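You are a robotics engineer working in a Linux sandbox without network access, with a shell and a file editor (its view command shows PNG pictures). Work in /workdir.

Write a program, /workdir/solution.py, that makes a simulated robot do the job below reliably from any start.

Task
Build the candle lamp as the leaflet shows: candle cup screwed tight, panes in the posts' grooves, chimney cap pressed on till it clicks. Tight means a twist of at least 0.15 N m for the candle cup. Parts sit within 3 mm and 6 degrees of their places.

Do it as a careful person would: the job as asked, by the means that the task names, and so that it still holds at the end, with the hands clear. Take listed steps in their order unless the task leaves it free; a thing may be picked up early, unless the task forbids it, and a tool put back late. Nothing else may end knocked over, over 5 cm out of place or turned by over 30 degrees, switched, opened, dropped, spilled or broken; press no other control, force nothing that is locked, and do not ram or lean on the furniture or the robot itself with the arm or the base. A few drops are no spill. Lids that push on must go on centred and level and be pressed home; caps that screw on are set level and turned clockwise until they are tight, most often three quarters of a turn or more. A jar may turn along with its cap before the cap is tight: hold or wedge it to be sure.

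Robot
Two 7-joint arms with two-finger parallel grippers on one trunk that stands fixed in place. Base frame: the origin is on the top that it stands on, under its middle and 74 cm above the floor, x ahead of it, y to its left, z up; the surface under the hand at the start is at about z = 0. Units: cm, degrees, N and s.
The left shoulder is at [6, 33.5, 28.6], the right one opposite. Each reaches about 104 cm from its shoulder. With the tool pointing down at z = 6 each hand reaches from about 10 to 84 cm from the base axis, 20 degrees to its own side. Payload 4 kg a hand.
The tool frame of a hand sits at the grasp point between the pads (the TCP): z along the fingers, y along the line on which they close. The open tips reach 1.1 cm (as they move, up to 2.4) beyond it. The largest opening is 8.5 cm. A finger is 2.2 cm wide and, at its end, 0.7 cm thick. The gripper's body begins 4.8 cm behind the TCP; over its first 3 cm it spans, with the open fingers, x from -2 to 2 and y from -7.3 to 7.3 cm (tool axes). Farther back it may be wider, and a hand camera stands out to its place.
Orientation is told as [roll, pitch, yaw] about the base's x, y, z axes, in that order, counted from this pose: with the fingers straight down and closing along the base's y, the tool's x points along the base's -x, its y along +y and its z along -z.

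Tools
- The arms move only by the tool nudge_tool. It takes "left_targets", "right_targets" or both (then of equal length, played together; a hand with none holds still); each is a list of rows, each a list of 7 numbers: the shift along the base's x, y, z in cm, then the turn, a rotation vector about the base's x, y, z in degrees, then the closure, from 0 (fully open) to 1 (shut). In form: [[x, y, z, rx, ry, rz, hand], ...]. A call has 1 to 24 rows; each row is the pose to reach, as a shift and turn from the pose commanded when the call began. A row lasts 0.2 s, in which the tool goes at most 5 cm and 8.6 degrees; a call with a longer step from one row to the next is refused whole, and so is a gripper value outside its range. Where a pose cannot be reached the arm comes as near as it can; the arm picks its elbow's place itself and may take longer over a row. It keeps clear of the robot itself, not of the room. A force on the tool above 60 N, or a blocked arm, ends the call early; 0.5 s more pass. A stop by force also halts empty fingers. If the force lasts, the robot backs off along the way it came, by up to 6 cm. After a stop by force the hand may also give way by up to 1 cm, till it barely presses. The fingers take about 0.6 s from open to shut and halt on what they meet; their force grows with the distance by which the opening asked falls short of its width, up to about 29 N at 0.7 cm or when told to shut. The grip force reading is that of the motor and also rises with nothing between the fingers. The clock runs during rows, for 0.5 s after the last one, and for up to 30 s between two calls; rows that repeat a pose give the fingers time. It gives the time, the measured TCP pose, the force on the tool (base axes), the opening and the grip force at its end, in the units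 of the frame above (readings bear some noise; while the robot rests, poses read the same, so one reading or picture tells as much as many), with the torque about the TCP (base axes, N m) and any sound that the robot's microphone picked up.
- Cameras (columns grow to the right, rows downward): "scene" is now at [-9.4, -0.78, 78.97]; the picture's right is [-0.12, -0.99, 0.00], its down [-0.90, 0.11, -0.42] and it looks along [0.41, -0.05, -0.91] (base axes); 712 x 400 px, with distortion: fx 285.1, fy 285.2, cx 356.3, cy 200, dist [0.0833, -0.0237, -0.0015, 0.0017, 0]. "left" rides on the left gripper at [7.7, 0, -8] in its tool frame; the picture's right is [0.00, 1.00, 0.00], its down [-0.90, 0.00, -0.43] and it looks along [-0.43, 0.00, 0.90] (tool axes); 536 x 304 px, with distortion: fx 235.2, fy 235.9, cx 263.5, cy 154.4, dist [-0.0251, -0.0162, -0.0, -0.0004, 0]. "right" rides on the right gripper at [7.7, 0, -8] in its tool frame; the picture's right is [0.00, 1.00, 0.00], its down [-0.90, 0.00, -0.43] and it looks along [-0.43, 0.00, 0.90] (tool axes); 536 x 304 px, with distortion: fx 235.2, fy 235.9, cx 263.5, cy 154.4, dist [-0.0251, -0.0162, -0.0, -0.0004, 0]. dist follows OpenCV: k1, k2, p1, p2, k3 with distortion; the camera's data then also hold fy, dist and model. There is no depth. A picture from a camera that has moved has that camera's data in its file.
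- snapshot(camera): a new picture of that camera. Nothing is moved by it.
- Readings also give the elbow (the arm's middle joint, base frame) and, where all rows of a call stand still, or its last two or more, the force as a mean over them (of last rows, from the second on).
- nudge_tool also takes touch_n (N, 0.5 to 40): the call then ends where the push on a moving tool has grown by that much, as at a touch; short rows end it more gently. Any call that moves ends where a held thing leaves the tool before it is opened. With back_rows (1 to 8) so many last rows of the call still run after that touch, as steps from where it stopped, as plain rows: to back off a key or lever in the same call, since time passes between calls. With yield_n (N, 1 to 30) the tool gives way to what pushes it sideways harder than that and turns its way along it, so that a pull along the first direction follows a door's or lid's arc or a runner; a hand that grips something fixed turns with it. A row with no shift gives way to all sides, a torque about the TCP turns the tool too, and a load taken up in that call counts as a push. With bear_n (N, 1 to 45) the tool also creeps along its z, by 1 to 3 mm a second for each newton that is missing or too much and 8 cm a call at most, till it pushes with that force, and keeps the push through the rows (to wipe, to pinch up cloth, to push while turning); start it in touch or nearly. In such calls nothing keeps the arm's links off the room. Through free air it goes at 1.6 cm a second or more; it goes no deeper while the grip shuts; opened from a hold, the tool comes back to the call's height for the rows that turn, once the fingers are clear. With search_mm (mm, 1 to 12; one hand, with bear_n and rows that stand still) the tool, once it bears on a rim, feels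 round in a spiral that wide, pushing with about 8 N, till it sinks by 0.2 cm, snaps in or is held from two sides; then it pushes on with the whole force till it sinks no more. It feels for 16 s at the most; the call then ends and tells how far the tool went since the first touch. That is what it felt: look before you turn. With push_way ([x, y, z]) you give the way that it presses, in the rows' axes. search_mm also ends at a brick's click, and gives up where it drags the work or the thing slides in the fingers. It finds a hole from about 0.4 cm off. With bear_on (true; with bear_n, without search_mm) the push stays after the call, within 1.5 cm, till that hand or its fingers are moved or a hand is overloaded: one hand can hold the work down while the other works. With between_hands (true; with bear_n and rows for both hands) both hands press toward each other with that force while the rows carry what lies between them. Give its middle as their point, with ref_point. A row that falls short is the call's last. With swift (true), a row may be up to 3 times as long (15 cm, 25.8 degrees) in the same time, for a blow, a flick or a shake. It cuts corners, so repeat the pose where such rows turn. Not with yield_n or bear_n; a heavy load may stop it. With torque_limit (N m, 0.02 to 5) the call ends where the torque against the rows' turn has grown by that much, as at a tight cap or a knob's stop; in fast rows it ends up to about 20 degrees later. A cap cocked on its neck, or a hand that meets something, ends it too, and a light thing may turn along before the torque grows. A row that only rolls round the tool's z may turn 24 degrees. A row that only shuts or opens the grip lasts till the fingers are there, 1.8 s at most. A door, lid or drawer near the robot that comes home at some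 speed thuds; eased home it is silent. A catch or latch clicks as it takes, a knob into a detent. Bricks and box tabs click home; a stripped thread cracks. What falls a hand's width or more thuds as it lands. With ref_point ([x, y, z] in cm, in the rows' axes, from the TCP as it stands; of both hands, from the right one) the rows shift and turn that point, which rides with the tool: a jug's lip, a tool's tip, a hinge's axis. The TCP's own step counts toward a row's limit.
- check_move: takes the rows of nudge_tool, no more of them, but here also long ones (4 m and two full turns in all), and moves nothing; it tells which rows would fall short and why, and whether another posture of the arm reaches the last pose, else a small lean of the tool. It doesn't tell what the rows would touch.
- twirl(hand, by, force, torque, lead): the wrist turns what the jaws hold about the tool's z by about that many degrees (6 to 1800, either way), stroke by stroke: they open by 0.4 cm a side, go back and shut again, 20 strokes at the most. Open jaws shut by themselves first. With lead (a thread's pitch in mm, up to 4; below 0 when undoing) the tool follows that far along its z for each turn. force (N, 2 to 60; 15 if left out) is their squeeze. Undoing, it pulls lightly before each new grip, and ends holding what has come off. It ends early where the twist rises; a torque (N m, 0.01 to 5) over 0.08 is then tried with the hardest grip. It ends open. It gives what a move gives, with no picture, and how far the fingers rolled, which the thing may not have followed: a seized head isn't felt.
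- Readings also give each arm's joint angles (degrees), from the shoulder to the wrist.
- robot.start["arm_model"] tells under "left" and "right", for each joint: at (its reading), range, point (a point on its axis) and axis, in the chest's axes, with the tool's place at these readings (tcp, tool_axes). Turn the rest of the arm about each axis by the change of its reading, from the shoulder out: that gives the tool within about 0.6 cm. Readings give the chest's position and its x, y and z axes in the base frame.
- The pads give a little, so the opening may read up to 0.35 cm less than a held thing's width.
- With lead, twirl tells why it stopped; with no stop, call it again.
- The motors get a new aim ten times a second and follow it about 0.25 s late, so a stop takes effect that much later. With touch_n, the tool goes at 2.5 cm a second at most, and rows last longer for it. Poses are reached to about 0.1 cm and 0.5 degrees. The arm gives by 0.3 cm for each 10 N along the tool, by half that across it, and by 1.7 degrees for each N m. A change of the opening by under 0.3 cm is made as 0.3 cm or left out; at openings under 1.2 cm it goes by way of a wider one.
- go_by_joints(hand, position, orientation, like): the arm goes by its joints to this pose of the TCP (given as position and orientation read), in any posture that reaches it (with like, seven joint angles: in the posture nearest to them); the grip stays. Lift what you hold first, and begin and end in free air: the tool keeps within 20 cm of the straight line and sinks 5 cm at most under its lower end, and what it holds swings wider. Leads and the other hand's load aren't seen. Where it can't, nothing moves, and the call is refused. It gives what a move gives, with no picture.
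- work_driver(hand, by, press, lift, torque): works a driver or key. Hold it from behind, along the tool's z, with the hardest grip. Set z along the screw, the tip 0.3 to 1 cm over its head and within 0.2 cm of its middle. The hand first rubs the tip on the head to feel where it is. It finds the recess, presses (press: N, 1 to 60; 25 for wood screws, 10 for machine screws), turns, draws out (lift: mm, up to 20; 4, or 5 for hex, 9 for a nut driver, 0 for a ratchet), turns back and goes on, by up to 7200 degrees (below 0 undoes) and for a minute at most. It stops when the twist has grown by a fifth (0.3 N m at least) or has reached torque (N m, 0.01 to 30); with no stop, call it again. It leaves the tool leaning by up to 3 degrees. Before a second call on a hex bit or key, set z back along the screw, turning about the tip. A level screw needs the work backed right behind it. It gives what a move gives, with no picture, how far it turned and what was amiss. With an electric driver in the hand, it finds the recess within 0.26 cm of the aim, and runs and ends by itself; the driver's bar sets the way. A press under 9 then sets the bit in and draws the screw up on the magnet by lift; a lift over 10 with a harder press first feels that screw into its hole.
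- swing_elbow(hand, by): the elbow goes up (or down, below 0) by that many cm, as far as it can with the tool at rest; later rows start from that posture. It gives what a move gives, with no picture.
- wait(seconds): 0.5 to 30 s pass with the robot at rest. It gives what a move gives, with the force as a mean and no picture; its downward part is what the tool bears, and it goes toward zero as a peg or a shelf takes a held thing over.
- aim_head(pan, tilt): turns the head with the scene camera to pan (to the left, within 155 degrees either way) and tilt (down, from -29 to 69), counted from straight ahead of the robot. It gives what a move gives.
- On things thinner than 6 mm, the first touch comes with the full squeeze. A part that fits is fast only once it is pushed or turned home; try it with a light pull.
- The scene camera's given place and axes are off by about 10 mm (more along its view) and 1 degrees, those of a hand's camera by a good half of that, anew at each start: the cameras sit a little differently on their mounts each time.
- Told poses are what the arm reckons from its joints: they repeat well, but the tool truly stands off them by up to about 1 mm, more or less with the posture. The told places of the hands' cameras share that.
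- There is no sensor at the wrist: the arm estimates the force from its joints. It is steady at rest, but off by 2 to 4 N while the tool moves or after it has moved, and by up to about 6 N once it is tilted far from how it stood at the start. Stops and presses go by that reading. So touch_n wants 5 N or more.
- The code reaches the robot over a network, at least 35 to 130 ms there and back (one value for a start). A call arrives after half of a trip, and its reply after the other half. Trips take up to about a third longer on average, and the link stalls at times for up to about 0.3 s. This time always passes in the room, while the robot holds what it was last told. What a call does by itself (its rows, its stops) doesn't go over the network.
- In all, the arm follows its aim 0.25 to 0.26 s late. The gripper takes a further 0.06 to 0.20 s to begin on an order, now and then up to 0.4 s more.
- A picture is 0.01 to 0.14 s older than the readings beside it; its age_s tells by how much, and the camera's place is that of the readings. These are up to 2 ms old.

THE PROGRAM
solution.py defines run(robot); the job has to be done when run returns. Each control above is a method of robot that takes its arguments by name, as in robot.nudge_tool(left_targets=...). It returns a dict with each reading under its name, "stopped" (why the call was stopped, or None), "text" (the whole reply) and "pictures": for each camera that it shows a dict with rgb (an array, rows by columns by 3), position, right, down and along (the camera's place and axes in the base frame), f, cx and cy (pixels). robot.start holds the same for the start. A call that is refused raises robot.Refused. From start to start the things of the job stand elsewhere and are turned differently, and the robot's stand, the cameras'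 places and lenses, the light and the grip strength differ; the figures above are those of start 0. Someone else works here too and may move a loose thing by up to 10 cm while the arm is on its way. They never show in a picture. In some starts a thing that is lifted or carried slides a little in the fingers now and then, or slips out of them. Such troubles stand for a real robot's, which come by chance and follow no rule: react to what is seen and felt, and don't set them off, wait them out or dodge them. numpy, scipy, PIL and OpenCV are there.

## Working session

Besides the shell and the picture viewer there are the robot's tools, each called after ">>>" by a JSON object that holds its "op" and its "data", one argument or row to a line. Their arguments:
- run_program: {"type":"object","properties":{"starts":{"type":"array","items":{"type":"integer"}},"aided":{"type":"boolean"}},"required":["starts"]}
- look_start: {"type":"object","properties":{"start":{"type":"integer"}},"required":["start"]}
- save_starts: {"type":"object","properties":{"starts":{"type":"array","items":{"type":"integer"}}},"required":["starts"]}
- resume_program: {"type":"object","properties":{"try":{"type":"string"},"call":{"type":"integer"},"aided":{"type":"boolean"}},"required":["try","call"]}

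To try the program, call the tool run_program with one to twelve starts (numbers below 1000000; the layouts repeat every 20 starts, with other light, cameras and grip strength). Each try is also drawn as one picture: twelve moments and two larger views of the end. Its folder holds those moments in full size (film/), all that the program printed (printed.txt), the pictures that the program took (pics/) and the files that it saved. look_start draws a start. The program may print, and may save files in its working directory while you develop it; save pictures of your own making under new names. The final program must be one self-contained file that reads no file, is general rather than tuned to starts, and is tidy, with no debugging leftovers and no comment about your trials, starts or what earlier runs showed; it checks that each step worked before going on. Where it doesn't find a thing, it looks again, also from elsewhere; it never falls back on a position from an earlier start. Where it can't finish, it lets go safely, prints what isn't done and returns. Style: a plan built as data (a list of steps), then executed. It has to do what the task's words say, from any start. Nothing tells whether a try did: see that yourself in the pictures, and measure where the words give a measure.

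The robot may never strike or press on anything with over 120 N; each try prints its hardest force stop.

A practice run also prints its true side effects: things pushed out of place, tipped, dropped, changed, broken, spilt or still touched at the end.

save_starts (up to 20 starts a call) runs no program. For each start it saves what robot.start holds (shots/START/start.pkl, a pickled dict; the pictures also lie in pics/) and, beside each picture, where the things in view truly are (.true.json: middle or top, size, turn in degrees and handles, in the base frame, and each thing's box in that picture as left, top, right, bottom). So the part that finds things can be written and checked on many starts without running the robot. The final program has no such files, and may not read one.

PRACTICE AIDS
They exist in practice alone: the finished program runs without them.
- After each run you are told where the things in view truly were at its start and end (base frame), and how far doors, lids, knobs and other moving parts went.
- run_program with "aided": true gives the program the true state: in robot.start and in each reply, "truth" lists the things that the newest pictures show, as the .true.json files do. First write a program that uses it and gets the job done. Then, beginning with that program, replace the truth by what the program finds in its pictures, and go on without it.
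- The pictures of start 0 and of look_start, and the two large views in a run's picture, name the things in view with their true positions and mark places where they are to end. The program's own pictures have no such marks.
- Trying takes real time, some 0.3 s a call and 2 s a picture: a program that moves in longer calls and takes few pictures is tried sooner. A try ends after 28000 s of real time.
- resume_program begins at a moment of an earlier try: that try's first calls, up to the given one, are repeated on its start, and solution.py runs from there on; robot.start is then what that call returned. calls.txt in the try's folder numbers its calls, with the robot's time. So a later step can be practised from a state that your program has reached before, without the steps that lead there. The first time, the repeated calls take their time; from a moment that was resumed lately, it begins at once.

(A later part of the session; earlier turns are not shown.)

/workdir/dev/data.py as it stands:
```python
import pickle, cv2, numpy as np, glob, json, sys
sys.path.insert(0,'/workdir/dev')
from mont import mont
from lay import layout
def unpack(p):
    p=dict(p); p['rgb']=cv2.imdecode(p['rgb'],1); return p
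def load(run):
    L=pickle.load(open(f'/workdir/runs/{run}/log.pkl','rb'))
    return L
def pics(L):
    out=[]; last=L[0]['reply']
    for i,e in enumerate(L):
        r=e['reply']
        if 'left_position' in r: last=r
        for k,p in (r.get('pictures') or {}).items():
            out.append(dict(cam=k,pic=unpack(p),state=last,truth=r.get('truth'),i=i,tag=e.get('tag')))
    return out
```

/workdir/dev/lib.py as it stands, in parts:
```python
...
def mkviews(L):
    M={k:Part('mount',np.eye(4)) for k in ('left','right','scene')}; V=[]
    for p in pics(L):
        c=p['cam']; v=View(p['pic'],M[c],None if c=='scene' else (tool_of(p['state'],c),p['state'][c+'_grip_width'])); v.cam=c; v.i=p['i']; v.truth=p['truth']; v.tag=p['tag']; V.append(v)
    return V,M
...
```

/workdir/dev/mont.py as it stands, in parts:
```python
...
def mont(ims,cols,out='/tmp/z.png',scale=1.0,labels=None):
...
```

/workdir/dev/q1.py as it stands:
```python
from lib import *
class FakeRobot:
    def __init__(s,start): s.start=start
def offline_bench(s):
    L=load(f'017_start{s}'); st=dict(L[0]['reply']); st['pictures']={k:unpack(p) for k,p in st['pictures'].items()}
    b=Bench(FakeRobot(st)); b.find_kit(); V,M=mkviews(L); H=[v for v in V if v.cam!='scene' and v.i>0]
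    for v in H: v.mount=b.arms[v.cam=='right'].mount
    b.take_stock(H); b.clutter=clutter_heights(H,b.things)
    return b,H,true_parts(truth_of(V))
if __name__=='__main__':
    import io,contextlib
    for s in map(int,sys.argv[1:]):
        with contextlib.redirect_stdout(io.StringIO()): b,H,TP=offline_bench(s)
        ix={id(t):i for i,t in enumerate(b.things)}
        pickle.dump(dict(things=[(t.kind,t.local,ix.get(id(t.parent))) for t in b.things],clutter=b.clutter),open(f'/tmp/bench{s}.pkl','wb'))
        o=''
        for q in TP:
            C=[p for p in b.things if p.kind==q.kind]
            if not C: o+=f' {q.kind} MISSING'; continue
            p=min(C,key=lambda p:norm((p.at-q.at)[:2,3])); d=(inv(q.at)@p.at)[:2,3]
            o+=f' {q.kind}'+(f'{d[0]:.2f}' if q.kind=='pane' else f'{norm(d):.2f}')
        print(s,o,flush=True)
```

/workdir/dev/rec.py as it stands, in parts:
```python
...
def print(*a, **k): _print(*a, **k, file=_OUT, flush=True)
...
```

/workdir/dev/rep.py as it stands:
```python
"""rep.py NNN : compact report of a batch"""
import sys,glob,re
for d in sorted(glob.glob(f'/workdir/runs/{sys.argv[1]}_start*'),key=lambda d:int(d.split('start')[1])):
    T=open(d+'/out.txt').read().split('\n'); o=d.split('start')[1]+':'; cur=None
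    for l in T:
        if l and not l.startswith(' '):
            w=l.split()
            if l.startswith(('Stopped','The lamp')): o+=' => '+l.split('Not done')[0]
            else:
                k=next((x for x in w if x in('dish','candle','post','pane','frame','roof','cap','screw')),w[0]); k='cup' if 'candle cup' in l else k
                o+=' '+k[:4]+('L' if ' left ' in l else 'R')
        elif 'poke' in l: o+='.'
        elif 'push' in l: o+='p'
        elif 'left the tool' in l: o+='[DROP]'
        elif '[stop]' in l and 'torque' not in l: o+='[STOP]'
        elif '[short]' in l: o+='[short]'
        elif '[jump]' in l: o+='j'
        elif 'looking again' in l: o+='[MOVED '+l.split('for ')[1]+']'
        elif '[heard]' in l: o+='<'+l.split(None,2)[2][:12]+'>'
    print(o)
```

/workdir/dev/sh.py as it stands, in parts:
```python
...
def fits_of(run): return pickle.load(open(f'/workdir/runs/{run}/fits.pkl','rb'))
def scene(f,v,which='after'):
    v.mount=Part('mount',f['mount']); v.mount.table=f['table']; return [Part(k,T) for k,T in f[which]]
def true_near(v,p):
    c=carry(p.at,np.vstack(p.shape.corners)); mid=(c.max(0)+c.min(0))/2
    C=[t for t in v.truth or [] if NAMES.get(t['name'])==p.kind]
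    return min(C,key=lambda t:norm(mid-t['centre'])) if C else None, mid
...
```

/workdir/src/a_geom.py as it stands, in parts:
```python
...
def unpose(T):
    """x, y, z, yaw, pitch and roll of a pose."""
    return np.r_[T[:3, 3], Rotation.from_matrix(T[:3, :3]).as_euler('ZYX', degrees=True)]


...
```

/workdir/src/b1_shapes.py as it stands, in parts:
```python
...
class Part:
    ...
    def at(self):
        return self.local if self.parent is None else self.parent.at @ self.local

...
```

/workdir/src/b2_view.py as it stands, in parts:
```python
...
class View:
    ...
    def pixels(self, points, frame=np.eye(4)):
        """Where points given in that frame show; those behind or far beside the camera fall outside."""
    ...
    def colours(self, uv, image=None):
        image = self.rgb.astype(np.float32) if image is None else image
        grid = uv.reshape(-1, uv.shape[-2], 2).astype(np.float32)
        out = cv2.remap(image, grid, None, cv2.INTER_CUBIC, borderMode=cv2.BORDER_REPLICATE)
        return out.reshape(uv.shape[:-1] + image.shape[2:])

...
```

>>> {"op": "run_program", "data": {
  "starts": [1,3,5,7],
  "aided": true
}}

```text
start 1: the program ran to its end; ended at 623 s after 300 calls; force stops 0; side effects: lamp cowl is still touched; picture: runs/020_start1/film.png
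truly, at the start (base frame, cm): lamp foot middle [29.5, 0.6, 1.7], turned -90.0 degrees; drip dish middle [43.1, 9.2, 0.5], turned -94.0 degrees; lamp candle middle [42.7, 1.4, 2.5], turned 77.0 degrees; grooved post middle [18.2, 12.5, 8.2], turned 92.0 degrees; grooved post middle [23.1, 16.7, 8.2], turned -178.0 degrees; grooved post middle [28.2, 12.8, 8.2], turned 92.0 degrees; grooved post middle [33.1, 17.0, 8.2], turned 92.0 degrees; amber pane middle [23.9, -11.3, 6.9], turned -90.0 degrees; amber pane middle [29.1, -11.3, 6.9], turned -90.0 degrees; amber pane middle [33.9, -11.3, 6.9], turned -90.0 degrees; amber pane middle [38.9, -11.3, 6.9], turned -90.0 degrees; lamp top frame middle [9.3, -12.1, 0.6], turned 80.0 degrees; lamp roof middle [39.9, 27.6, 3.3], turned 179.0 degrees; candle cup middle [45.1, -9.6, 1.5], turned 118.0 degrees; chimney cap middle [12.9, -0.3, 1.1], turned -134.0 degrees; fondue leaflet middle [49.5, 58.0, 13.3], turned -90.0 degrees
truly, at the end (base frame, cm): lamp foot middle [29.4, 0.6, 1.7], turned -88.0 degrees; grooved post middle [25.5, -3.7, 7.8], turned 2.0 degrees; grooved post middle [33.7, -3.3, 7.8], turned 93.0 degrees; grooved post middle [33.4, 4.9, 7.8], turned -178.0 degrees; grooved post middle [25.2, 4.5, 7.8], turned -88.0 degrees; amber pane middle [25.3, 0.4, 7.7], turned -88.0 degrees; amber pane middle [33.5, 0.8, 7.7], turned -88.0 degrees; lamp roof middle [29.5, 0.6, 17.2], turned -178.0 degrees; chimney cap middle [35.7, 38.8, 36.5], turned -84.0 degrees; lamp leaflet middle [58.5, -0.9, 13.3], turned -90.0 degrees; pane holder middle [31.5, -11.3, 1.4], turned -90.0 degrees; fondue fork middle [26.6, 40.8, 9.3], turned -90.0 degrees; fondue fork middle [26.6, 35.2, 9.3], turned -90.0 degrees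; warmer leg middle [21.1, 40.8, 5.6], turned -90.0 degrees; warmer leg middle [21.1, 35.2, 5.6], turned -90.0 degrees; fondue leaflet middle [49.5, 58.0, 13.3], turned -90.0 degrees

start 3: the program ran to its end; ended at 685 s after 346 calls; force stops 0; side effects: lamp cowl is still touched; picture: runs/020_start3/film.png
truly, at the start (base frame, cm): lamp foot middle [29.5, -8.0, 1.7], turned -90.0 degrees; drip dish middle [41.3, -7.8, 0.5], turned 45.0 degrees; lamp candle middle [14.7, 7.8, 2.5], turned 40.0 degrees; grooved post middle [20.4, 1.6, 8.2], turned 92.0 degrees; grooved post middle [25.3, 5.7, 8.2], turned -178.0 degrees; grooved post middle [30.4, 1.9, 8.2], turned 92.0 degrees; grooved post middle [35.3, 6.0, 8.2], turned 92.0 degrees; amber pane middle [23.2, -22.4, 6.9], turned -93.0 degrees; amber pane middle [28.4, -22.6, 6.9], turned -93.0 degrees; amber pane middle [33.2, -22.9, 6.9], turned -93.0 degrees; amber pane middle [38.2, -23.1, 6.9], turned -93.0 degrees; lamp top frame middle [24.3, -36.0, 0.6], turned -176.0 degrees; lamp roof middle [49.3, 17.5, 3.3], turned -86.0 degrees; candle cup middle [14.6, -13.1, 1.5], turned 79.0 degrees; chimney cap middle [1.9, -15.2, 1.1], turned 82.0 degrees; lamp leaflet middle [57.4, -13.9, 13.3], turned -87.0 degrees
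truly, at the end (base frame, cm): lamp foot middle [29.5, -7.9, 1.7], turned -86.0 degrees; drip dish middle [29.6, -8.0, 2.4], turned 50.0 degrees; grooved post middle [25.8, -12.5, 7.8], turned 5.0 degrees; grooved post middle [34.0, -11.8, 7.8], turned 95.0 degrees; grooved post middle [30.6, 4.9, 3.3], turned 129.0 degrees; grooved post middle [18.2, -5.9, 1.9], turned -69.0 degrees; amber pane middle [37.6, -5.5, 1.9], turned 101.0 degrees; amber pane middle [25.4, -8.3, 7.7], turned -85.0 degrees; amber pane middle [33.3, -3.4, 2.9], turned 47.0 degrees; lamp top frame middle [29.4, -8.2, 14.0], turned -174.0 degrees; lamp roof middle [29.4, -8.2, 17.1], turned -84.0 degrees; chimney cap middle [35.2, 38.6, 36.2], turned -91.0 degrees; lamp leaflet middle [57.4, -13.9, 13.3], turned -87.0 degrees; pane holder middle [30.7, -22.7, 1.4], turned -92.0 degrees; fondue leaflet middle [49.5, 48.0, 13.3], turned -90.0 degrees; fondue fork middle [26.6, 30.8, 9.3], turned -90.0 degrees

start 5: the program ran to its end; ended at 592 s after 314 calls; force stops 0; side effects: lamp post is still touched; picture: runs/020_start5/film.png
truly, at the start (base frame, cm): lamp foot middle [32.2, 10.9, 1.7], turned -87.0 degrees; drip dish middle [22.0, 35.5, 0.5], turned -11.0 degrees; lamp candle middle [18.2, 7.2, 2.5], turned -175.0 degrees; grooved post middle [21.0, 22.6, 8.2], turned 90.0 degrees; grooved post middle [26.0, 26.6, 8.2], turned 180.0 degrees; grooved post middle [31.0, 22.6, 8.2], turned 90.0 degrees; grooved post middle [36.0, 26.6, 8.2], turned 90.0 degrees; amber pane middle [26.5, -1.3, 6.9], turned -94.0 degrees; amber pane middle [31.7, -1.6, 6.9], turned -94.0 degrees; amber pane middle [36.5, -1.9, 6.9], turned -94.0 degrees; amber pane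 middle [41.5, -2.2, 6.9], turned -94.0 degrees; lamp top frame middle [13.8, -12.6, 0.6], turned 138.0 degrees; lamp roof middle [37.6, 37.3, 3.3], turned -97.0 degrees; candle cup middle [38.8, -13.8, 1.5], turned 15.0 degrees; chimney cap middle [18.3, 15.8, 1.1], turned -44.0 degrees; fondue leaflet middle [49.5, 68.0, 13.3], turned -90.0 degrees
truly, at the end (base frame, cm): lamp foot middle [32.4, 11.0, 1.7], turned -79.0 degrees; drip dish middle [32.4, 10.9, 2.4], turned 80.0 degrees; lamp candle middle [32.4, 11.0, 6.3], turned -163.0 degrees; grooved post middle [29.1, 6.1, 7.8], turned 11.0 degrees; grooved post middle [37.2, 7.7, 7.8], turned 102.0 degrees; grooved post middle [35.6, 15.8, 7.8], turned -168.0 degrees; grooved post middle [28.6, 13.7, 10.8], turned -78.0 degrees; amber pane middle [26.5, -1.3, 6.9], turned -94.0 degrees; amber pane middle [31.7, -1.6, 6.9], turned -94.0 degrees; amber pane middle [36.5, -1.9, 6.9], turned -94.0 degrees; amber pane middle [41.5, -2.2, 6.9], turned -94.0 degrees; lamp top frame middle [13.8, -12.6, 0.6], turned 138.0 degrees; lamp roof middle [37.6, 37.3, 3.3], turned -97.0 degrees; candle cup middle [32.4, 11.0, 3.7], turned 13.0 degrees; chimney cap middle [18.3, 15.8, 1.1], turned -44.0 degrees; post holder middle [28.3, 24.6, 1.2], turned -90.0 degrees

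start 7: the program ran to its end; ended at 594 s after 290 calls; force stops 0; side effects: lamp cowl is still touched; picture: runs/020_start7/film.png
truly, at the start (base frame, cm): lamp foot middle [26.3, -9.8, 1.7], turned -67.0 degrees; drip dish middle [39.0, -9.5, 0.5], turned 139.0 degrees; lamp candle middle [12.3, 7.1, 2.5], turned 36.0 degrees; grooved post middle [21.0, 2.6, 8.2], turned 90.0 degrees; grooved post middle [26.0, 6.6, 8.2], turned 180.0 degrees; grooved post middle [31.0, 2.6, 8.2], turned 90.0 degrees; grooved post middle [36.0, 6.6, 8.2], turned 90.0 degrees; amber pane middle [24.8, -25.8, 6.9], turned -82.0 degrees; amber pane middle [30.0, -25.1, 6.9], turned -82.0 degrees; amber pane middle [34.7, -24.4, 6.9], turned -82.0 degrees; amber pane middle [39.7, -23.8, 6.9], turned -82.0 degrees; lamp top frame middle [0.4, -15.8, 0.6], turned 16.0 degrees; lamp roof middle [39.5, 17.0, 3.3], turned 93.0 degrees; candle cup middle [14.7, -3.7, 1.5], turned 63.0 degrees; chimney cap middle [26.8, 17.6, 1.1], turned 96.0 degrees; lamp leaflet middle [59.3, -1.5, 13.3], turned -91.0 degrees
truly, at the end (base frame, cm): lamp foot middle [26.4, -9.9, 1.7], turned -63.0 degrees; grooved post middle [24.6, -15.4, 7.8], turned 27.0 degrees; grooved post middle [31.9, -11.7, 7.8], turned 117.0 degrees; grooved post middle [28.2, -4.3, 7.8], turned -153.0 degrees; grooved post middle [20.9, -8.0, 7.8], turned -63.0 degrees; amber pane middle [24.6, -6.1, 7.7], turned 27.0 degrees; amber pane middle [30.1, -8.1, 7.7], turned -63.0 degrees; amber pane middle [28.2, -13.5, 7.7], turned -153.0 degrees; amber pane middle [22.8, -11.7, 7.7], turned -63.0 degrees; lamp top frame middle [26.4, -9.9, 14.1], turned 27.0 degrees; lamp roof middle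 [26.4, -9.8, 17.2], turned 117.0 degrees; chimney cap middle [33.3, -46.3, 36.5], turned 112.0 degrees; lamp leaflet middle [59.3, -1.5, 13.3], turned -91.0 degrees; post holder middle [28.5, 4.6, 1.2], turned -90.0 degrees; carousel platter middle [24.0, -49.0, 9.3], turned -90.0 degrees; carousel vane middle [44.3, -45.8, 2.9], turned 0.0 degrees
```

```bash
cd /workdir; python3 dev/rep.py 020; sed -n '/^post 1/,$p' runs/020_start7/out.txt | grep -v spot | cut -c1-130
```

```text
1:j[short]j dishL dishL[MOVED dish] dishL. cupL. screR candL. postL.. postL. postL. postL. paneL.. paneL. paneL. paneL. framL. roofL. capL[MOVED foot] => Stopped: cannot find the foot again. 
3: dishL. cupL. screL candR.. postL.. postL. postL. postL... paneL. paneL..p paneL...................p paneL. framL. roofL. capL[MOVED foot] => Stopped: cannot find the foot again. 
5:[short]j dishR[short]j. cupL... screL candR............ postR. postR. postL....... postL........................... => Stopped: it does not go in. 
7: dishL. cupL. screL candR.. postL. postL..... postL.. postL.. paneL. paneL. paneL. paneL. framL. roofR. capR[MOVED foot] => Stopped: cannot find the foot again. 
post 1 in the foot left 0.0 [21.01  2.55 12.63 90.6   0.    0.  ] 256.1
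   sight post rack 0.59 0.98 [-0.04  0.02 -0.19]
   grip 1.81 [-0.01 -0.05 -0.01 -0.08  0.1  -0.  ]
   sight foot 0.74 0.94 [-0.    0.07 -0.3 ]
   in hand post 0.56 [-0.01  0.06 -0.02  0.09 -0.18  0.58] 0.52 [0.07 0.05 0.03 1.16 3.38 1.2 ]
   poke [ 0.05 -0.07  0.03] [0.8 0.1 1.6]
   placed 0.6 [ 0.06 -0.01 -0.07  0.76 -0.03 -0.15]
post 2 in the foot left 0.0 [ 25.97   6.57  12.63 179.66   0.     0.  ] 279.5
   sight post rack 0.62 0.98 [ 0.02 -0.04  0.03]
   grip 1.81 [ 0.05 -0.04 -0.   -0.37  0.3  -0.1 ]
   sight foot 0.72 0.82 [-0.02 -0.01  0.01]
   in hand post 0.54 [-0.01  0.03  0.01  0.17  0.22 -0.13] 0.63 [-0.04  0.12  0.14 -0.21  0.16  0.49]
   poke [0.01 0.02 0.97] [-0.2  1.  -0.6]
   poke [0.01 0.06 0.88] [-0.4  0.1  0. ]
   poke [0.01 0.07 0.99] [0.5 0.2 1.7]
   poke [0.04 0.04 0.99] [-0.1 -0.2  0.2]
   poke [ 0.08 -0.04 -0.04] [ 0.4 -0.4  2. ]
   placed 0.59 [ 0.11 -0.03 -0.1  -2.44 -0.48  0.12]
post 3 in the foot left 0.0 [30.97  2.51 12.63 90.08  0.    0.  ] 320.5
   sight post rack 0.64 0.7 [0.03 0.05 0.1 ]
   grip 1.81 [ 0.   -0.04 -0.01 -0.52  0.1   0.2 ]
   sight foot 0.71 0.86 [ 0.01 -0.03 -0.09]
   in hand post 0.61 [-0.06  0.13  0.01  0.47  0.13  0.15] 0.69 [ 0.01  0.18  0.07  0.19 -0.47  0.5 ]
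   poke [-0.03 -0.02  0.95] [ 0.  -0.6  1.3]
   poke [ 0.03 -0.04 -0.01] [ 0.5 -1.1  1.7]
   placed 0.68 [-0.06 -0.   -0.14  0.82  0.74  0.02]
post 4 in the foot left 0.0 [  36.      6.59   12.63 -179.91    0.      0.  ] 345.2
   sight post rack 0.63 0.74 [-0.02  0.   -0.17]
   grip 1.81 [ 0.01  0.01 -0.02 -0.51  0.2  -0.1 ]
   sight foot 0.63 0.92 [ 0.01  0.1  -0.39]
   in hand post 0.49 [-0.02 -0.01  0.08  0.41 -0.12  0.08] 0.54 [ 0.13  0.05 -0.11  0.04 -0.67  0.53]
   poke [0.08 0.02 0.91] [0.4 0.  0.8]
   poke [ 0.06  0.04 -0.1 ] [ 0.3 -0.5  1. ]
   placed 0.66 [ 0.04  0.04  0.06  1.39 -0.32  0.48]
pane 1 in the grooves left 0.6 [ 34.63 -24.52  12.43  97.61   0.    -0.97] 371.0
   sight pane rack 0.49 0.96 [-0.05  0.03 -0.24]
   grip 0.29 [ 0.02 -0.05  0.04 -0.23  0.2  -0.07]
   sight foot 0.63 0.94 [-0.02 -0.02  0.17]
   in hand pane 0.55 [ 0.01  0.05  0.05  0.06 -0.17  0.44] 0.61 [-0.28  0.01  0.46  0.79 -3.13  0.47]
   poke [-0.03 -0.08 -0.05] [0.8 0.1 1.7]
   placed 0.76 [-0.    0.01 -0.07 -0.    0.64 -0.34]
pane 2 in the grooves left 0.0 [ 30.04 -25.1   12.43  97.45  -0.     1.38] 400.2
   sight pane rack 0.5 0.99 [ 0.01 -0.04  0.03]
   grip 0.29 [ 0.01 -0.03  0.01 -0.42  0.11  0.18]
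   sight foot 0.59 0.91 [-0.02 -0.03  0.03]
   in hand pane 0.55 [-0.01  0.11  0.02 -0.06 -0.26  0.36] 0.57 [-0.32  0.11  0.9  -0.27  3.38  0.33]
   poke [ 0.04 -0.03 -0.03] [ 0.3 -0.1  0.3]
   placed 0.85 [-0.   -0.    0.09  0.   -0.25  0.08]
pane 3 in the grooves left 0.0 [ 24.69 -25.84  12.43  97.45   0.    -0.67] 426.5
   sight pane rack 0.53 0.96 [-0.03  0.01  0.03]
   grip 0.29 [ 0.04 -0.1  -0.02 -0.33  0.1  -0.07]
   sight foot 0.59 0.9 [ 0.05 -0.02 -0.2 ]
   in hand pane 0.6 [-0.02  0.09  0.04 -0.49 -0.29  0.03] 0.66 [-0.47  0.08  0.99 -0.18  0.58  0.13]
   poke [ 0.12 -0.01  0.  ] [-0.7 -0.2  0.9]
   placed 0.97 [ 0.   -0.01  0.    0.    0.08  0.16]
pane 4 in the grooves left 0.0 [ 39.53 -23.83  12.43  97.4    0.    -0.87] 453.8
   sight pane rack 0.51 0.99 [0.05 0.05 0.17]
   grip 0.29 [-0.01 -0.05  0.01 -0.23  0.3   0.13]
   sight foot 0.52 0.95 [-0.03 -0.02 -0.04]
   in hand pane 0.68 [-0.03  0.11  0.   -0.34  0.19  0.22] 0.75 [-0.32  0.1   0.99 -0.13  0.81  0.26]
   poke [0.02 0.04 0.03] [ 0.4 -0.2  1.7]
   placed 0.84 [ 0.   -0.01  0.04  0.    0.17  0.2 ]
top frame on the posts left 0.0 [  1.56 -19.84   2.49  16.24   0.     0.  ] 482.8
   sight frame 0.9 0.74 [ 0.01  0.03 -0.01]
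   grip 3.08 [-0.05 -0.02  0.   -0.37  0.1   0.1 ]
   sight foot 0.59 0.92 [ 0.02  0.02 -0.13]
   in hand frame 0.8 [-0.03  0.07  0.   -0.01 -0.08  0.01] 0.8 [-0.04  0.07  0.01 -0.02 -0.11 -0.02]
   poke [0.06 0.01 0.01] [-0.6 -0.7  0.6]
   placed 0.87 [ 0.01 -0.   -0.01 -0.01  0.1   0.03]
roof on the frame right 0.0 [ 39.43  16.94   6.85 103.34   0.     0.  ] 505.1
   sight roof 0.47 0.94 [ 0.05  0.02 -0.13]
   grip 2.96 [-0.03  0.03  0.01  0.41  0.1  -0.2 ]
   sight foot 0.7 0.57 [-0.02  0.02  0.01]
   base [ 0.   -0.01  0.   -0.05  0.    0.  ]
   in hand roof 0.39 [0.01 0.02 0.15 0.47 0.26 0.37] 0.68 [ 0.07 -0.    0.41  1.14 -0.58 -0.4 ]
   poke [-0.02  0.07  0.04] [-0.7 -0.3  1.2]
   placed 0.59 [-0.01  0.03 -0.02  0.09  0.34  0.26]
chimney cap clicked on right 1.8 [ 26.84  17.46   2.55 140.    -8.     0.  ] 535.3
   sight cap 0.78 0.86 [-0.01  0.07  0.  ]
   grip 4.35 [-0.1   0.05 -0.04  0.2   0.1  -0.17]
   sight foot 0.65 0.16 [ 0.05 -0.03  0.03]
  looking again for foot
Stopped: cannot find the foot again. Not done: chimney cap clicked on.
```

```bash
cd /workdir && sed -n '/^post 3/,/^pane 3/p' runs/020_start3/out.txt | grep -v spot | cut -c1-130; echo; sed -n '/^candle in/,/^post 1/p;/^post 3/,$p' runs/020_start5/out.txt | grep -v spot | cut -c1-130 | head -62
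```

```text
post 3 in the foot left 0.0 [30.4   1.8  12.63 91.5   0.    0.  ] 316.1
   sight post rack 0.65 0.94 [-0.06 -0.01  0.12]
   grip 1.79 [ 0.02  0.1   0.04 -0.03  0.3   0.2 ]
   sight foot 0.77 0.85 [0.08 0.02 0.05]
   in hand post 0.7 [-0.07  0.18 -0.02  0.32  0.02  0.57] 0.76 [-0.04  0.21  0.22  0.02 -0.6   0.87]
   poke [-0.07 -0.04 -0.  ] [-1.7  1.5  0.2]
   placed 0.54 [ 0.02 -0.04 -0.    0.95  0.47 -0.37]
post 4 in the foot left 0.0 [  35.23    5.95   12.63 -178.71    0.      0.  ] 336.3
   sight post rack 0.6 0.82 [ 0.02 -0.   -0.38]
   grip 1.79 [-0.14 -0.03 -0.    0.06  0.3   0.1 ]
   sight foot 0.69 0.91 [-0.11  0.09 -0.13]
   in hand post 0.33 [ 0.08 -0.02  0.01  0.64  0.16 -0.14] 0.43 [-0.01  0.01  0.82  0.62  1.38  0.21]
   poke [-0.1  -0.09  2.59] [-0.8  2.  -0.6]
   poke [-0.03 -0.09  2.55] [-1.2  1.  -0.4]
   poke [-0.08 -0.05  1.52] [-0.7  0.2  0. ]
   placed 0.46 [ 0.01  0.12  0.05  1.61 -0.23  0.7 ]
pane 1 in the grooves left 0.0 [ 23.13 -22.49  12.43  87.42   0.    -0.8 ] 365.8
   sight pane rack 0.61 0.98 [-0.1  -0.05 -0.24]
   grip 0.29 [ 0.01  0.08 -0.07 -0.32  0.1   0.7 ]
   sight foot 0.66 0.94 [ 0.04 -0.01  0.28]
   in hand pane 0.44 [-0.02 -0.11  0.01  0.31 -0.31 -0.51] 0.47 [ 0.19  0.19  0.16  0.48 14.28  1.09]
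   poke [-0.09 -0.03  0.  ] [-1.4  0.4 -0.3]
   placed 0.82 [-0.04  0.   -0.01  0.    2.2  -0.08]
pane 2 in the grooves left 0.5 [ 38.01 -23.2   12.43  87.18   0.    -0.93] 395.7
   sight pane rack 0.5 0.93 [-0.01  0.02  0.17]
   grip 0.32 [ 0.05  0.07 -0.03 -0.26  0.1   0.57]
   sight foot 0.66 0.93 [-0.   -0.05  0.08]
   in hand pane 0.6 [ 0.04  0.15  0.03  0.36 -0.18  0.81] 0.69 [ 0.11  0.17  0.89  0.46 -1.52  1.03]
   poke [-0.07 -0.11 11.45] [-1.5  0.6 -1.1]
   poke [-0.08 -0.09 11.14] [-1.3  0.  -1.5]
   push [-0.16 -0.06 -0.48] [-1.   1.2 -1. ]
   placed 0.66 [ 0.08 -0.18  0.01 -0.    3.61 -2.16]
pane 3 in the grooves left 0.5 [ 28.44 -22.74  12.43  87.46   0.     1.09] 429.4

candle in the cup right 1.0 [ 18.13   7.22   4.62 180.     0.     0.  ] 280.3
   sight candle 0.6 0.51 [-0.    0.03  0.  ]
   grip 2.01 [ 0.    0.    0.01  0.2  -0.2   0.1 ]
   sight foot 0.77 0.8 [ 0.04 -0.04  0.04]
   in hand candle 0.6 [ 0.01  0.02  0.04 -0.   -0.03 -0.51] 0.59 [-0.04  0.02  0.08 -0.    0.21 -0.47]
   poke [-0.    0.02  1.04] [-1.8 -0.3  0.8]
   poke [-0.06  0.02  0.99] [-0.1  1.5 -0.7]
   poke [0.05 0.03 1.16] [-2.   0.4  3.4]
   poke [-0.01  0.02  1.04] [-1.6 -0.3 -0.7]
   poke [-0.    0.    1.14] [-2.2  1.2  1.5]
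   sight foot 0.78 0.8 [ 0.01 -0.    0.07]
   in hand candle 0.65 [-0.02 -0.04  0.   -0.   -0.21  0.06] 0.67 [-0.12 -0.02  0.08 -0.01  0.36  0.41]
   poke [-0.04  0.01  1.02] [-0.3  2.1  0.9]
   poke [-0.05 -0.    1.06] [-1.1  1.9  0.8]
   poke [-0.01  0.03  1.12] [-1.1 -1.1 -0.9]
   poke [-0.07  0.03  1.08] [-2.6  0.9 -0.6]
   poke [-0.01  0.03  1.16] [-1.2  2.1  2.1]
   poke [0.02 0.05 1.12] [-4.   1.8  2. ]
   poke [ 0.05  0.05 -0.26] [-2.8  3.1  1.1]
   placed 0.89 [-0.28 -0.01 -0.32  0.    2.15  0.1 ]
post 1 in the foot right 0.0 [20.92 22.57 12.63  0.21  0.    0.  ] 356.9
post 3 in the foot left 0.0 [30.97 22.57 12.63 89.51  0.    0.  ] 407.4
   sight post rack 0.62 0.98 [-0.08 -0.03  0.14]
   grip 1.82 [-0.04  0.11 -0.01 -0.63  0.5  -0.3 ]
   sight foot 0.65 0.86 [-0.03 -0.01  0.05]
   in hand post 0.68 [-0.05  0.07 -0.   -0.3  -0.02  0.45] 0.7 [-0.14  0.01  0.75  1.11 -0.78  0.17]
   poke [-0.11  0.05  0.97] [0.1 0.9 3.3]
   poke [-0.1   0.03  1.  ] [-2.1  0.5  2. ]
   poke [-0.1   0.05  0.99] [-0.9  0.5  2.8]
   poke [-0.09  0.05  1.01] [0.  0.9 1.2]
   poke [-0.13  0.08  0.98] [-1.6  1.1  2. ]
   sight foot 0.65 0.86 [ 0.01  0.01 -0.08]
   in hand post 0.68 [ 0.   -0.01  0.04 -0.17 -0.03 -0.15] 0.71 [-0.03 -0.03  0.25  0.17 -0.19 -0.17]
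   poke [-0.13  0.06  0.94] [-1.4  1.2  1.4]
   poke [-0.14 -0.01 -0.03] [-0.1  0.2  2.7]
   placed 0.75 [ 0.09 -0.04 -0.26 -0.78  0.19 -0.22]
post 4 in the foot left 0.0 [ 35.88  26.56  12.63 179.86   0.     0.  ] 460.3
   sight post rack 0.65 0.69 [-0.19 -0.06 -0.66]
   grip 1.82 [-0.12 -0.04  0.04 -0.33  0.3  -0.2 ]
   sight foot 0.66 0.96 [ 0.03  0.12 -0.16]
   in hand post 0.34 [ 0.03  0.05  0.09  0.31 -0.17 -0.  ] 0.49 [ 0.19  0.09  0.1   0.9   6.54 -1.78]
   poke [-0.16  0.04  0.97] [-0.1  1.7  2.8]
   poke [-0.11  0.05  0.97] [-1.5  0.1  3. ]
   poke [-0.1   0.03  0.98] [-1.8 -0.6  1.9]
   poke [-0.09  0.05  0.97] [-0.4 -0.3  1.9]
   poke [-0.12  0.02  0.99] [-0.2  1.1  1.1]
   sight foot 0.65 0.93 [-0.01  0.01 -0.17]
   in hand post 0.3 [ 0.06  0.05 -0.03 -0.22 -0.04  0.71] 0.46 [-0.06  0.01  0.14  0.02  3.01 -2.54]
   poke [-0.09  0.07  0.75] [-1.5  1.   0.9]
   poke [-0.05  0.05  0.77] [-0.3  0.2  2.5]
   poke [-0.07  0.    0.75] [-0.8  0.   2.8]
   poke [-0.15  0.07  0.75] [0.3 0.5 2.1]
   poke [-0.1   0.01  0.77] [-0.6  0.5  2.1]
   poke [-0.08  0.03  0.79] [-1.6  0.4  2. ]
   poke [-0.1   0.06  0.76] [-0.4  0.1  2.7]
   poke [-0.12  0.01  0.77] [-1.3  0.8  2.8]
   sight foot 0.62 0.92 [ 0.01 -0.01 -0.02]
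   in hand post 0.29 [ 0.04 -0.02  0.05  0.03  0.05  2.19] 0.44 [ 0.46  0.18 -0.37 -0.34 -3.09 -1.5 ]
   poke [-0.12  0.06  1.19] [-0.6  0.9  2.9]
   poke [-0.07  0.03  1.2 ] [-0.9  0.3  1.2]
   poke [-0.06  0.06  1.18] [-0.7  1.5  1.9]
   poke [-0.1   0.05  1.18] [-0.8  1.5  1.2]
```

View /workdir/runs/020_start3/film.png

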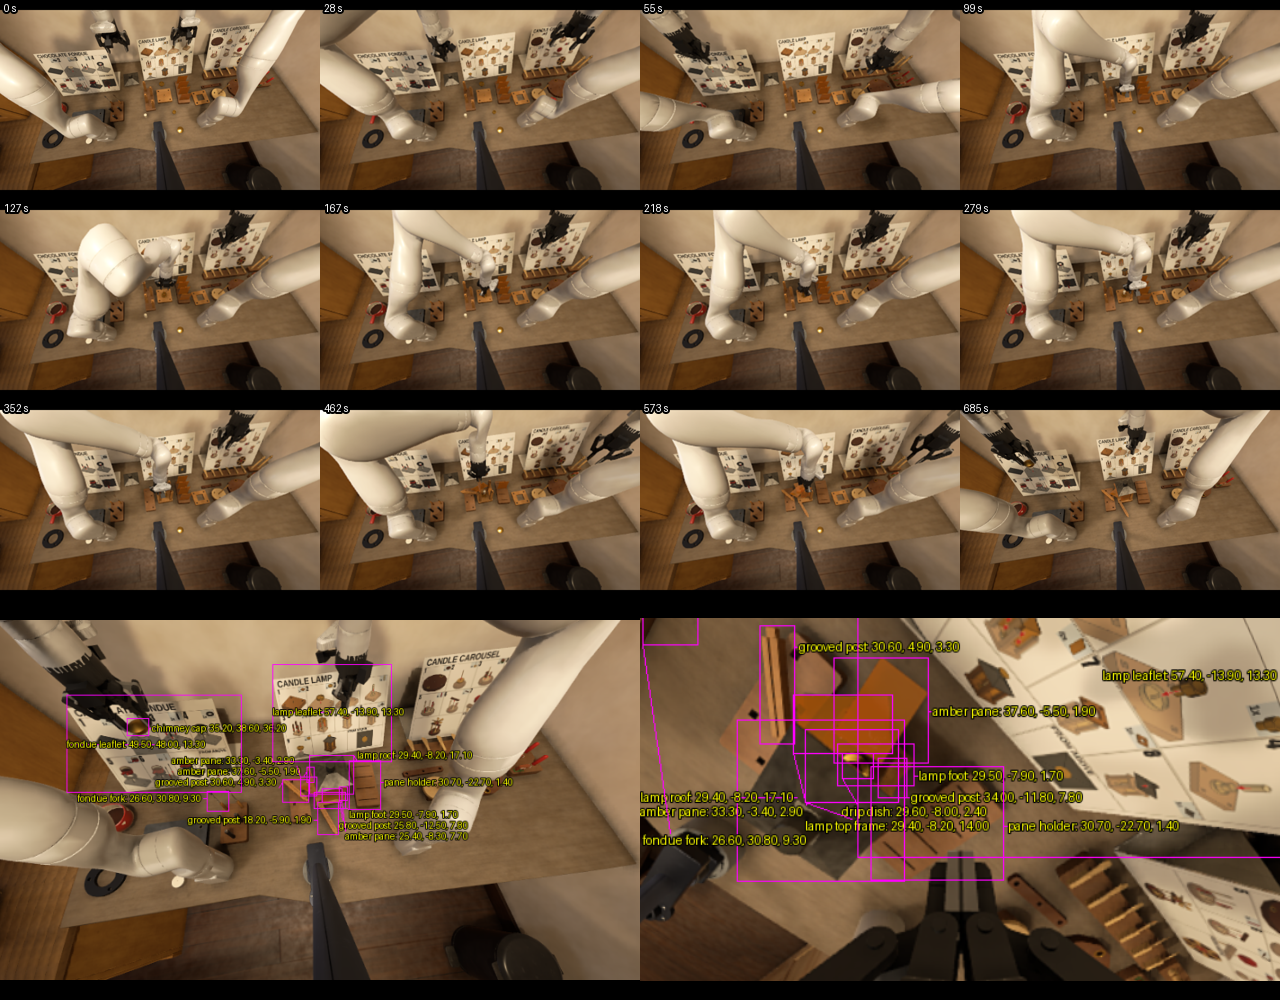

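```bash
cd /workdir/dev && python3 - <<'E'
from sh import *
for run in ('020_start1','020_start3','020_start5','020_start7'):
    L=load(run); V,M=mkviews(L); V={v.i:v for v in V}; seen=set(); print(run)
    for f in fits_of(run):
        if f['free']==['pinch'] and f['call'] not in seen:
            seen.add(f['call'])
            v=V[f['call']]; P=scene(f,v,'before'); i=f['moved'][0]; t,mid=true_near(v,P[i])
            if t:
                d=np.array(t['centre'])-mid; d[2]=t['foot_top_z'][0]-P[i].at[2,3]
                print(' ',f['call'],f['tag'][:8],'err(tool axes)',(v.hand[0][:3,:3].T@d).round(1),'tilt',t['tilt'],end=' |')
    print()
E
python3 sh.py 020_start3 "$(python3 - <<'E'
from sh import *
print(','.join(str(c) for c in sorted({f['call'] for f in fits_of('020_start3') if f['tag'][:6] in ('post 4','pane 1','pane 2') and f['free'][0] in('pinch','foot')})))
E
)" 1.8 3
```

```text
020_start1
  63 drip dis err(tool axes) [-0.1  0.   0. ] tilt 0 |  76 candle c err(tool axes) [ 0. -0. -0.] tilt 0 |  131 candle i err(tool axes) [0.  0.  0.1] tilt 0 |  143 post 1 i err(tool axes) [ 0.1  0.1 -0. ] tilt 0 |  158 post 2 i err(tool axes) [ 0.1  0.  -0. ] tilt 0 |  170 post 3 i err(tool axes) [0.  0.  0.1] tilt 0 |  183 post 4 i err(tool axes) [-0.1 -0.   0. ] tilt 0 |  195 pane 1 i err(tool axes) [ 0.  0. -0.] tilt 0 |  211 pane 2 i err(tool axes) [-0. -0. -0.] tilt 0 |  224 pane 3 i err(tool axes) [-0.  0. -0.] tilt 0 |  237 pane 4 i err(tool axes) [-0.  0. -0.] tilt 0 |  250 top fram err(tool axes) [-0.  0.  0.] tilt 0 |  262 roof on  err(tool axes) [-0.1 -0.   0.1] tilt 0 |
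020_start3
  42 drip dis err(tool axes) [-0.1 -0.   0. ] tilt 0 |  54 candle c err(tool axes) [-0.  0. -0.] tilt 0 |  105 candle i err(tool axes) [ 0.1 -0.1 -0. ] tilt 1 |  121 post 1 i err(tool axes) [-0.1  0.1  0. ] tilt 1 |  137 post 2 i err(tool axes) [-0.1  0.1 -0. ] tilt 1 |  149 post 3 i err(tool axes) [-0.1  0.   0.1] tilt 1 |  162 post 4 i err(tool axes) [0.  0.  1.6] tilt 1 |  181 pane 1 i err(tool axes) [-0.1  0.1  0. ] tilt 1 |  194 pane 2 i err(tool axes) [-0.  0.  0.] tilt 1 |  211 pane 3 i err(tool axes) [ 0.   0.1 -0. ] tilt 1 |  228 pane 3 i err(tool axes) [-0.9 -0.1  0.3] tilt 9 |  254 pane 3 i err(tool axes) [-1.3 -0.2  0.4] tilt 18 |  283 pane 4 i err(tool axes) [-0.1  0.  -0. ] tilt 1 |  296 top fram err(tool axes) [-0.   0.1  0.7] tilt 1 |  309 roof on  err(tool axes) [-0.1  0.1  0.1] tilt 0 |
020_start5
  49 drip dis err(tool axes) [-0.  0.  0.] tilt 0 |  63 candle c err(tool axes) [ 0.  0. -0.] tilt 0 |  122 candle i err(tool axes) [0.1 0.  0. ] tilt 0 |  139 candle i err(tool axes) [0.1 0.  0. ] tilt 0 |  171 post 1 i err(tool axes) [-0.1 -0.  -0. ] tilt 0 |  183 post 2 i err(tool axes) [ 0.1 -0.1  0. ] tilt 0 |  196 post 3 i err(tool axes) [ 0.1 -0.1  0. ] tilt 1 |  213 post 3 i err(tool axes) [ 0.1 -0.   0. ] tilt 1 |  229 post 4 i err(tool axes) [-0.  -0.1  0. ] tilt 0 |  246 post 4 i err(tool axes) [-0.6 -0.3  0. ] tilt 6 |  272 post 4 i err(tool axes) [-0.9 -0.4 -0. ] tilt 10 |
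020_start7
  43 drip dis err(tool axes) [-0.  -0.   0.1] tilt 0 |  55 candle c err(tool axes) [0. 0. 0.] tilt 0 |  105 candle i err(tool axes) [ 0.1 -0.1 -0. ] tilt 0 |  121 post 1 i err(tool axes) [-0. -0. -0.] tilt 0 |  133 post 2 i err(tool axes) [-0.  0. -0.] tilt 0 |  157 post 3 i err(tool axes) [ 0.   0.1 -0. ] tilt 0 |  172 post 4 i err(tool axes) [ 0.1  0.  -0. ] tilt 0 |  188 pane 1 i err(tool axes) [-0.   0.1  0.1] tilt 0 |  201 pane 2 i err(tool axes) [-0.   0.1  0. ] tilt 0 |  214 pane 3 i err(tool axes) [-0.1 -0.   0. ] tilt 0 |  227 pane 4 i err(tool axes) [0.1 0.  0. ] tilt 0 |  240 top fram err(tool axes) [-0. -0. -0.] tilt 0 |  254 roof on  err(tool axes) [-0.   0.   0.5] tilt 0 |
162 post 0.43 est [25.04 -4.32 10.02] tilt 1.7 true ([25.1, -4.3, 9.3], [2.4, 16.2], -87.0, 1)
173 post 0.46 est [25.23 -4.17  7.8 ] tilt 0.7 true ([25.2, -4.2, 7.8], [0.9, 14.6], -86.0, 0)
181 pane 0.47 est [ 27.95 -12.17  22.28] tilt 14.6 true ([29.6, -12.1, 22.3], [16.6, 27.9], -176.0, 1)
187 pane 0.82 est [ 29.92 -12.14   7.64] tilt 2.2 true ([29.7, -12.1, 7.7], [2.0, 13.3], -176.0, 0)
194 pane 0.69 est [33.45 -7.81 21.37] tilt 1.7 true ([33.5, -7.8, 22.3], [16.6, 27.9], -86.0, 1)
204 pane 0.66 est [33.63 -7.34  7.65] tilt 4.2 true ([33.4, -5.0, 8.0], [1.9, 14.1], -82.0, 56)
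```

View /tmp/z.png

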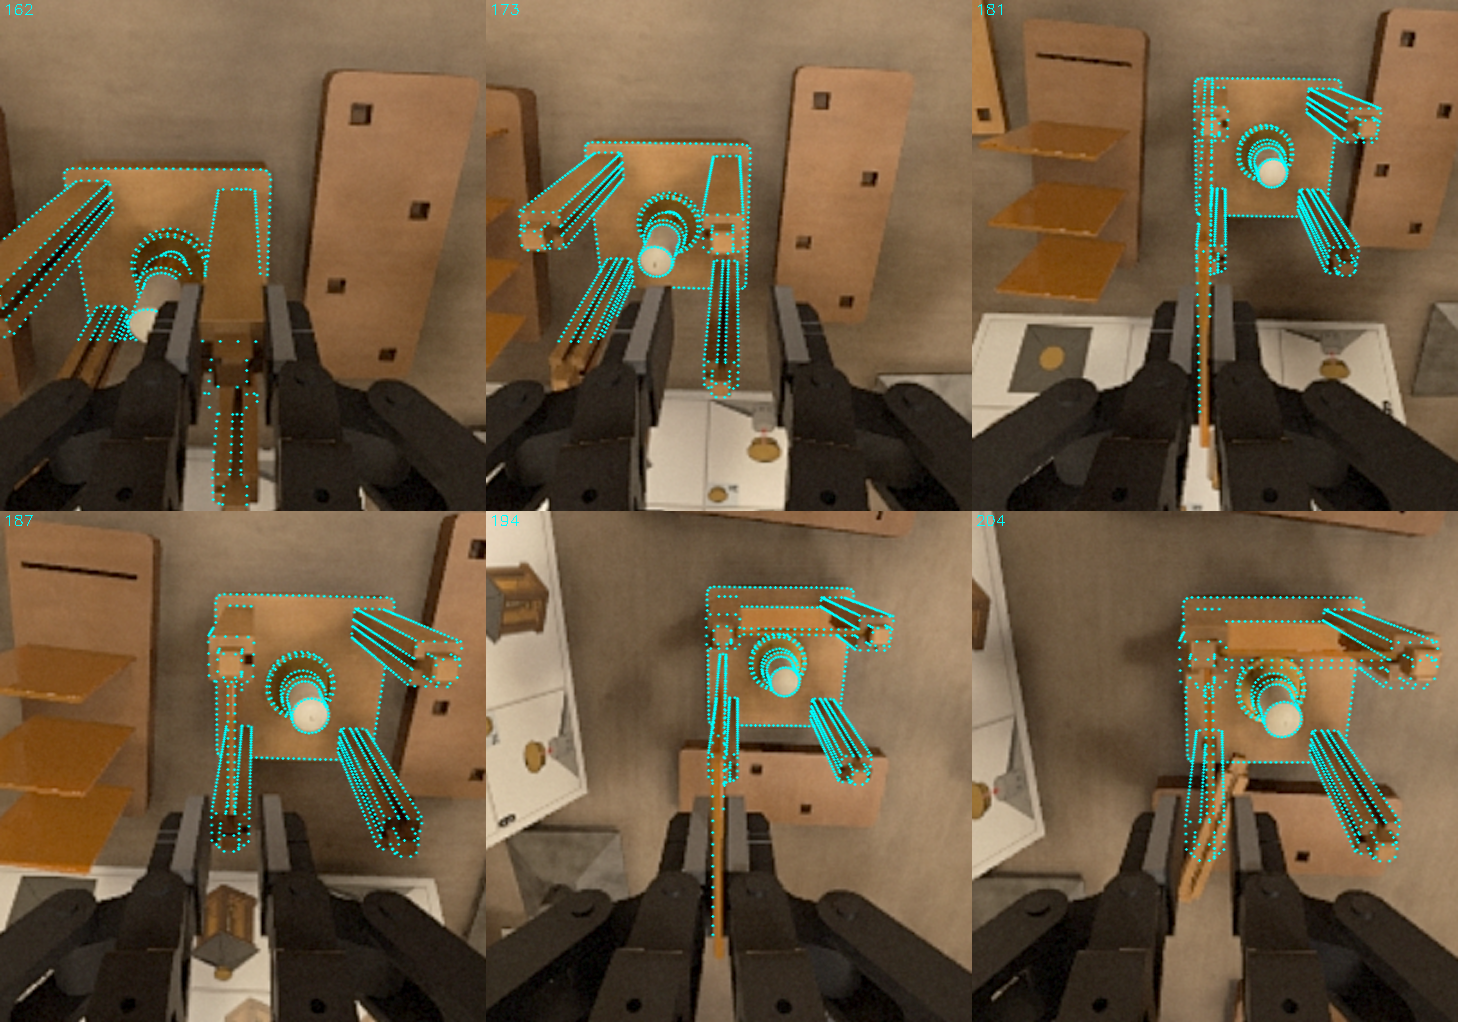

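```bash
cd /workdir/dev && grep -h -B3 -A3 "looking again for dish" ../runs/020_start1/out.txt | cut -c1-120; sed -n '/^drip/,/^candle cup/p' ../runs/020_start1/out.txt | head -8 | cut -c1-120; cat > q10.py <<'E'
from q1 import *
import io,contextlib
out={}
for s in (0,1,2,3,4,5,6,7,10,11,13,19):
    with contextlib.redirect_stdout(io.StringIO()): b,H,TP=offline_bench(s)
    out[s]={a.side:(a.mount.local,a.mount.table) for a in b.arms}
    pickle.dump(dict(things=[(t.kind,t.local,{id(t):i for i,t in enumerate(b.things)}.get(id(t.parent))) for t in b.things],clutter=b.clutter),open(f'/tmp/bench{s}.pkl','wb'))
pickle.dump(out,open('/tmp/mounts.pkl','wb'))
E
python3 q10.py; cat > q11.py <<'E'
from lib import *
MO=pickle.load(open('/tmp/mounts.pkl','rb')); ims=[]
for s in (0,1,3,5):
    V,M=mkviews(load(f'017_start{s}'))
    for side in ('left','right'):
        H=[v for v in V if v.cam==side and v.i>0]; M[side].local=MO[s][side][0]
        im=np.median([v.rgb for v in H],0).astype(np.uint8); v=H[0]
        X,Y=np.meshgrid(np.arange(-3,3,.02),np.arange(3.5,-3,-.02))
        uv=v.pixels(np.stack([np.full(X.shape,1.1),X,Y],-1),v.hand[0]); o=v.colours(uv,im); o=(255*(o/255.)**.6).astype(np.uint8)
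        o[:,150,0]=255; o[int(3.5/.02)::50,::4,1]=255; o[int(3.5/.02)::-50,::4,1]=255; ims.append(o); print(s,side,unpose(M[side].local),v.hand[1])
mont(ims,4)
E
python3 q11.py
```

```text
   grip 0.0 [-0.02 -0.24 -0.44 -0.1   0.    0.2 ]
drip dish over the stud left 1.7 [43.01  9.24  2.33 40.    0.    0.  ] 118.3
   sight dish 0.03 0.0 [-0.15  0.1   0.  ]
  looking again for dish
  found dish [45.46  3.98] 0.84 0.72
drip dish over the stud left 2.3 [45.46  3.98  2.33 20.    0.    0.  ] 130.0
   sight dish 0.77 0.81 [-0.03  0.04  0.  ]
drip dish over the stud left 1.7 [43.09  9.16  2.33 40.    0.    0.  ] 88.6
   sight dish 0.79 0.83 [-0.08  0.08  0.  ]
   grip 0.0 [-0.02 -0.24 -0.44 -0.1   0.    0.2 ]
drip dish over the stud left 1.7 [43.01  9.24  2.33 40.    0.    0.  ] 118.3
   sight dish 0.03 0.0 [-0.15  0.1   0.  ]
  looking again for dish
  found dish [45.46  3.98] 0.84 0.72
drip dish over the stud left 2.3 [45.46  3.98  2.33 20.    0.    0.  ] 130.0
0 left [ 0.23  0.02 -0.78 -0.18  0.21 -0.48] 0.0
0 right [ 0.22  0.18  0.88  0.94 -0.94 -0.45] 0.0
1 left [ 0.78 -0.13  0.65  0.45  0.52 -0.58] 0.0
1 right [ 0.07 -0.19 -1.09 -0.27  0.01  0.1 ] 0.0
3 left [ 0.4   0.38 -1.05 -0.2  -0.4   0.15] 0.0
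3 right [-0.11 -0.61 -0.39 -0.48 -0.3  -0.48] 0.0
5 left [ 0.57  0.46  0.29  0.32 -0.26 -0.11] 0.0
5 right [-0.07 -0.68 -0.76 -0.21  0.01 -0.57] 0.0
```

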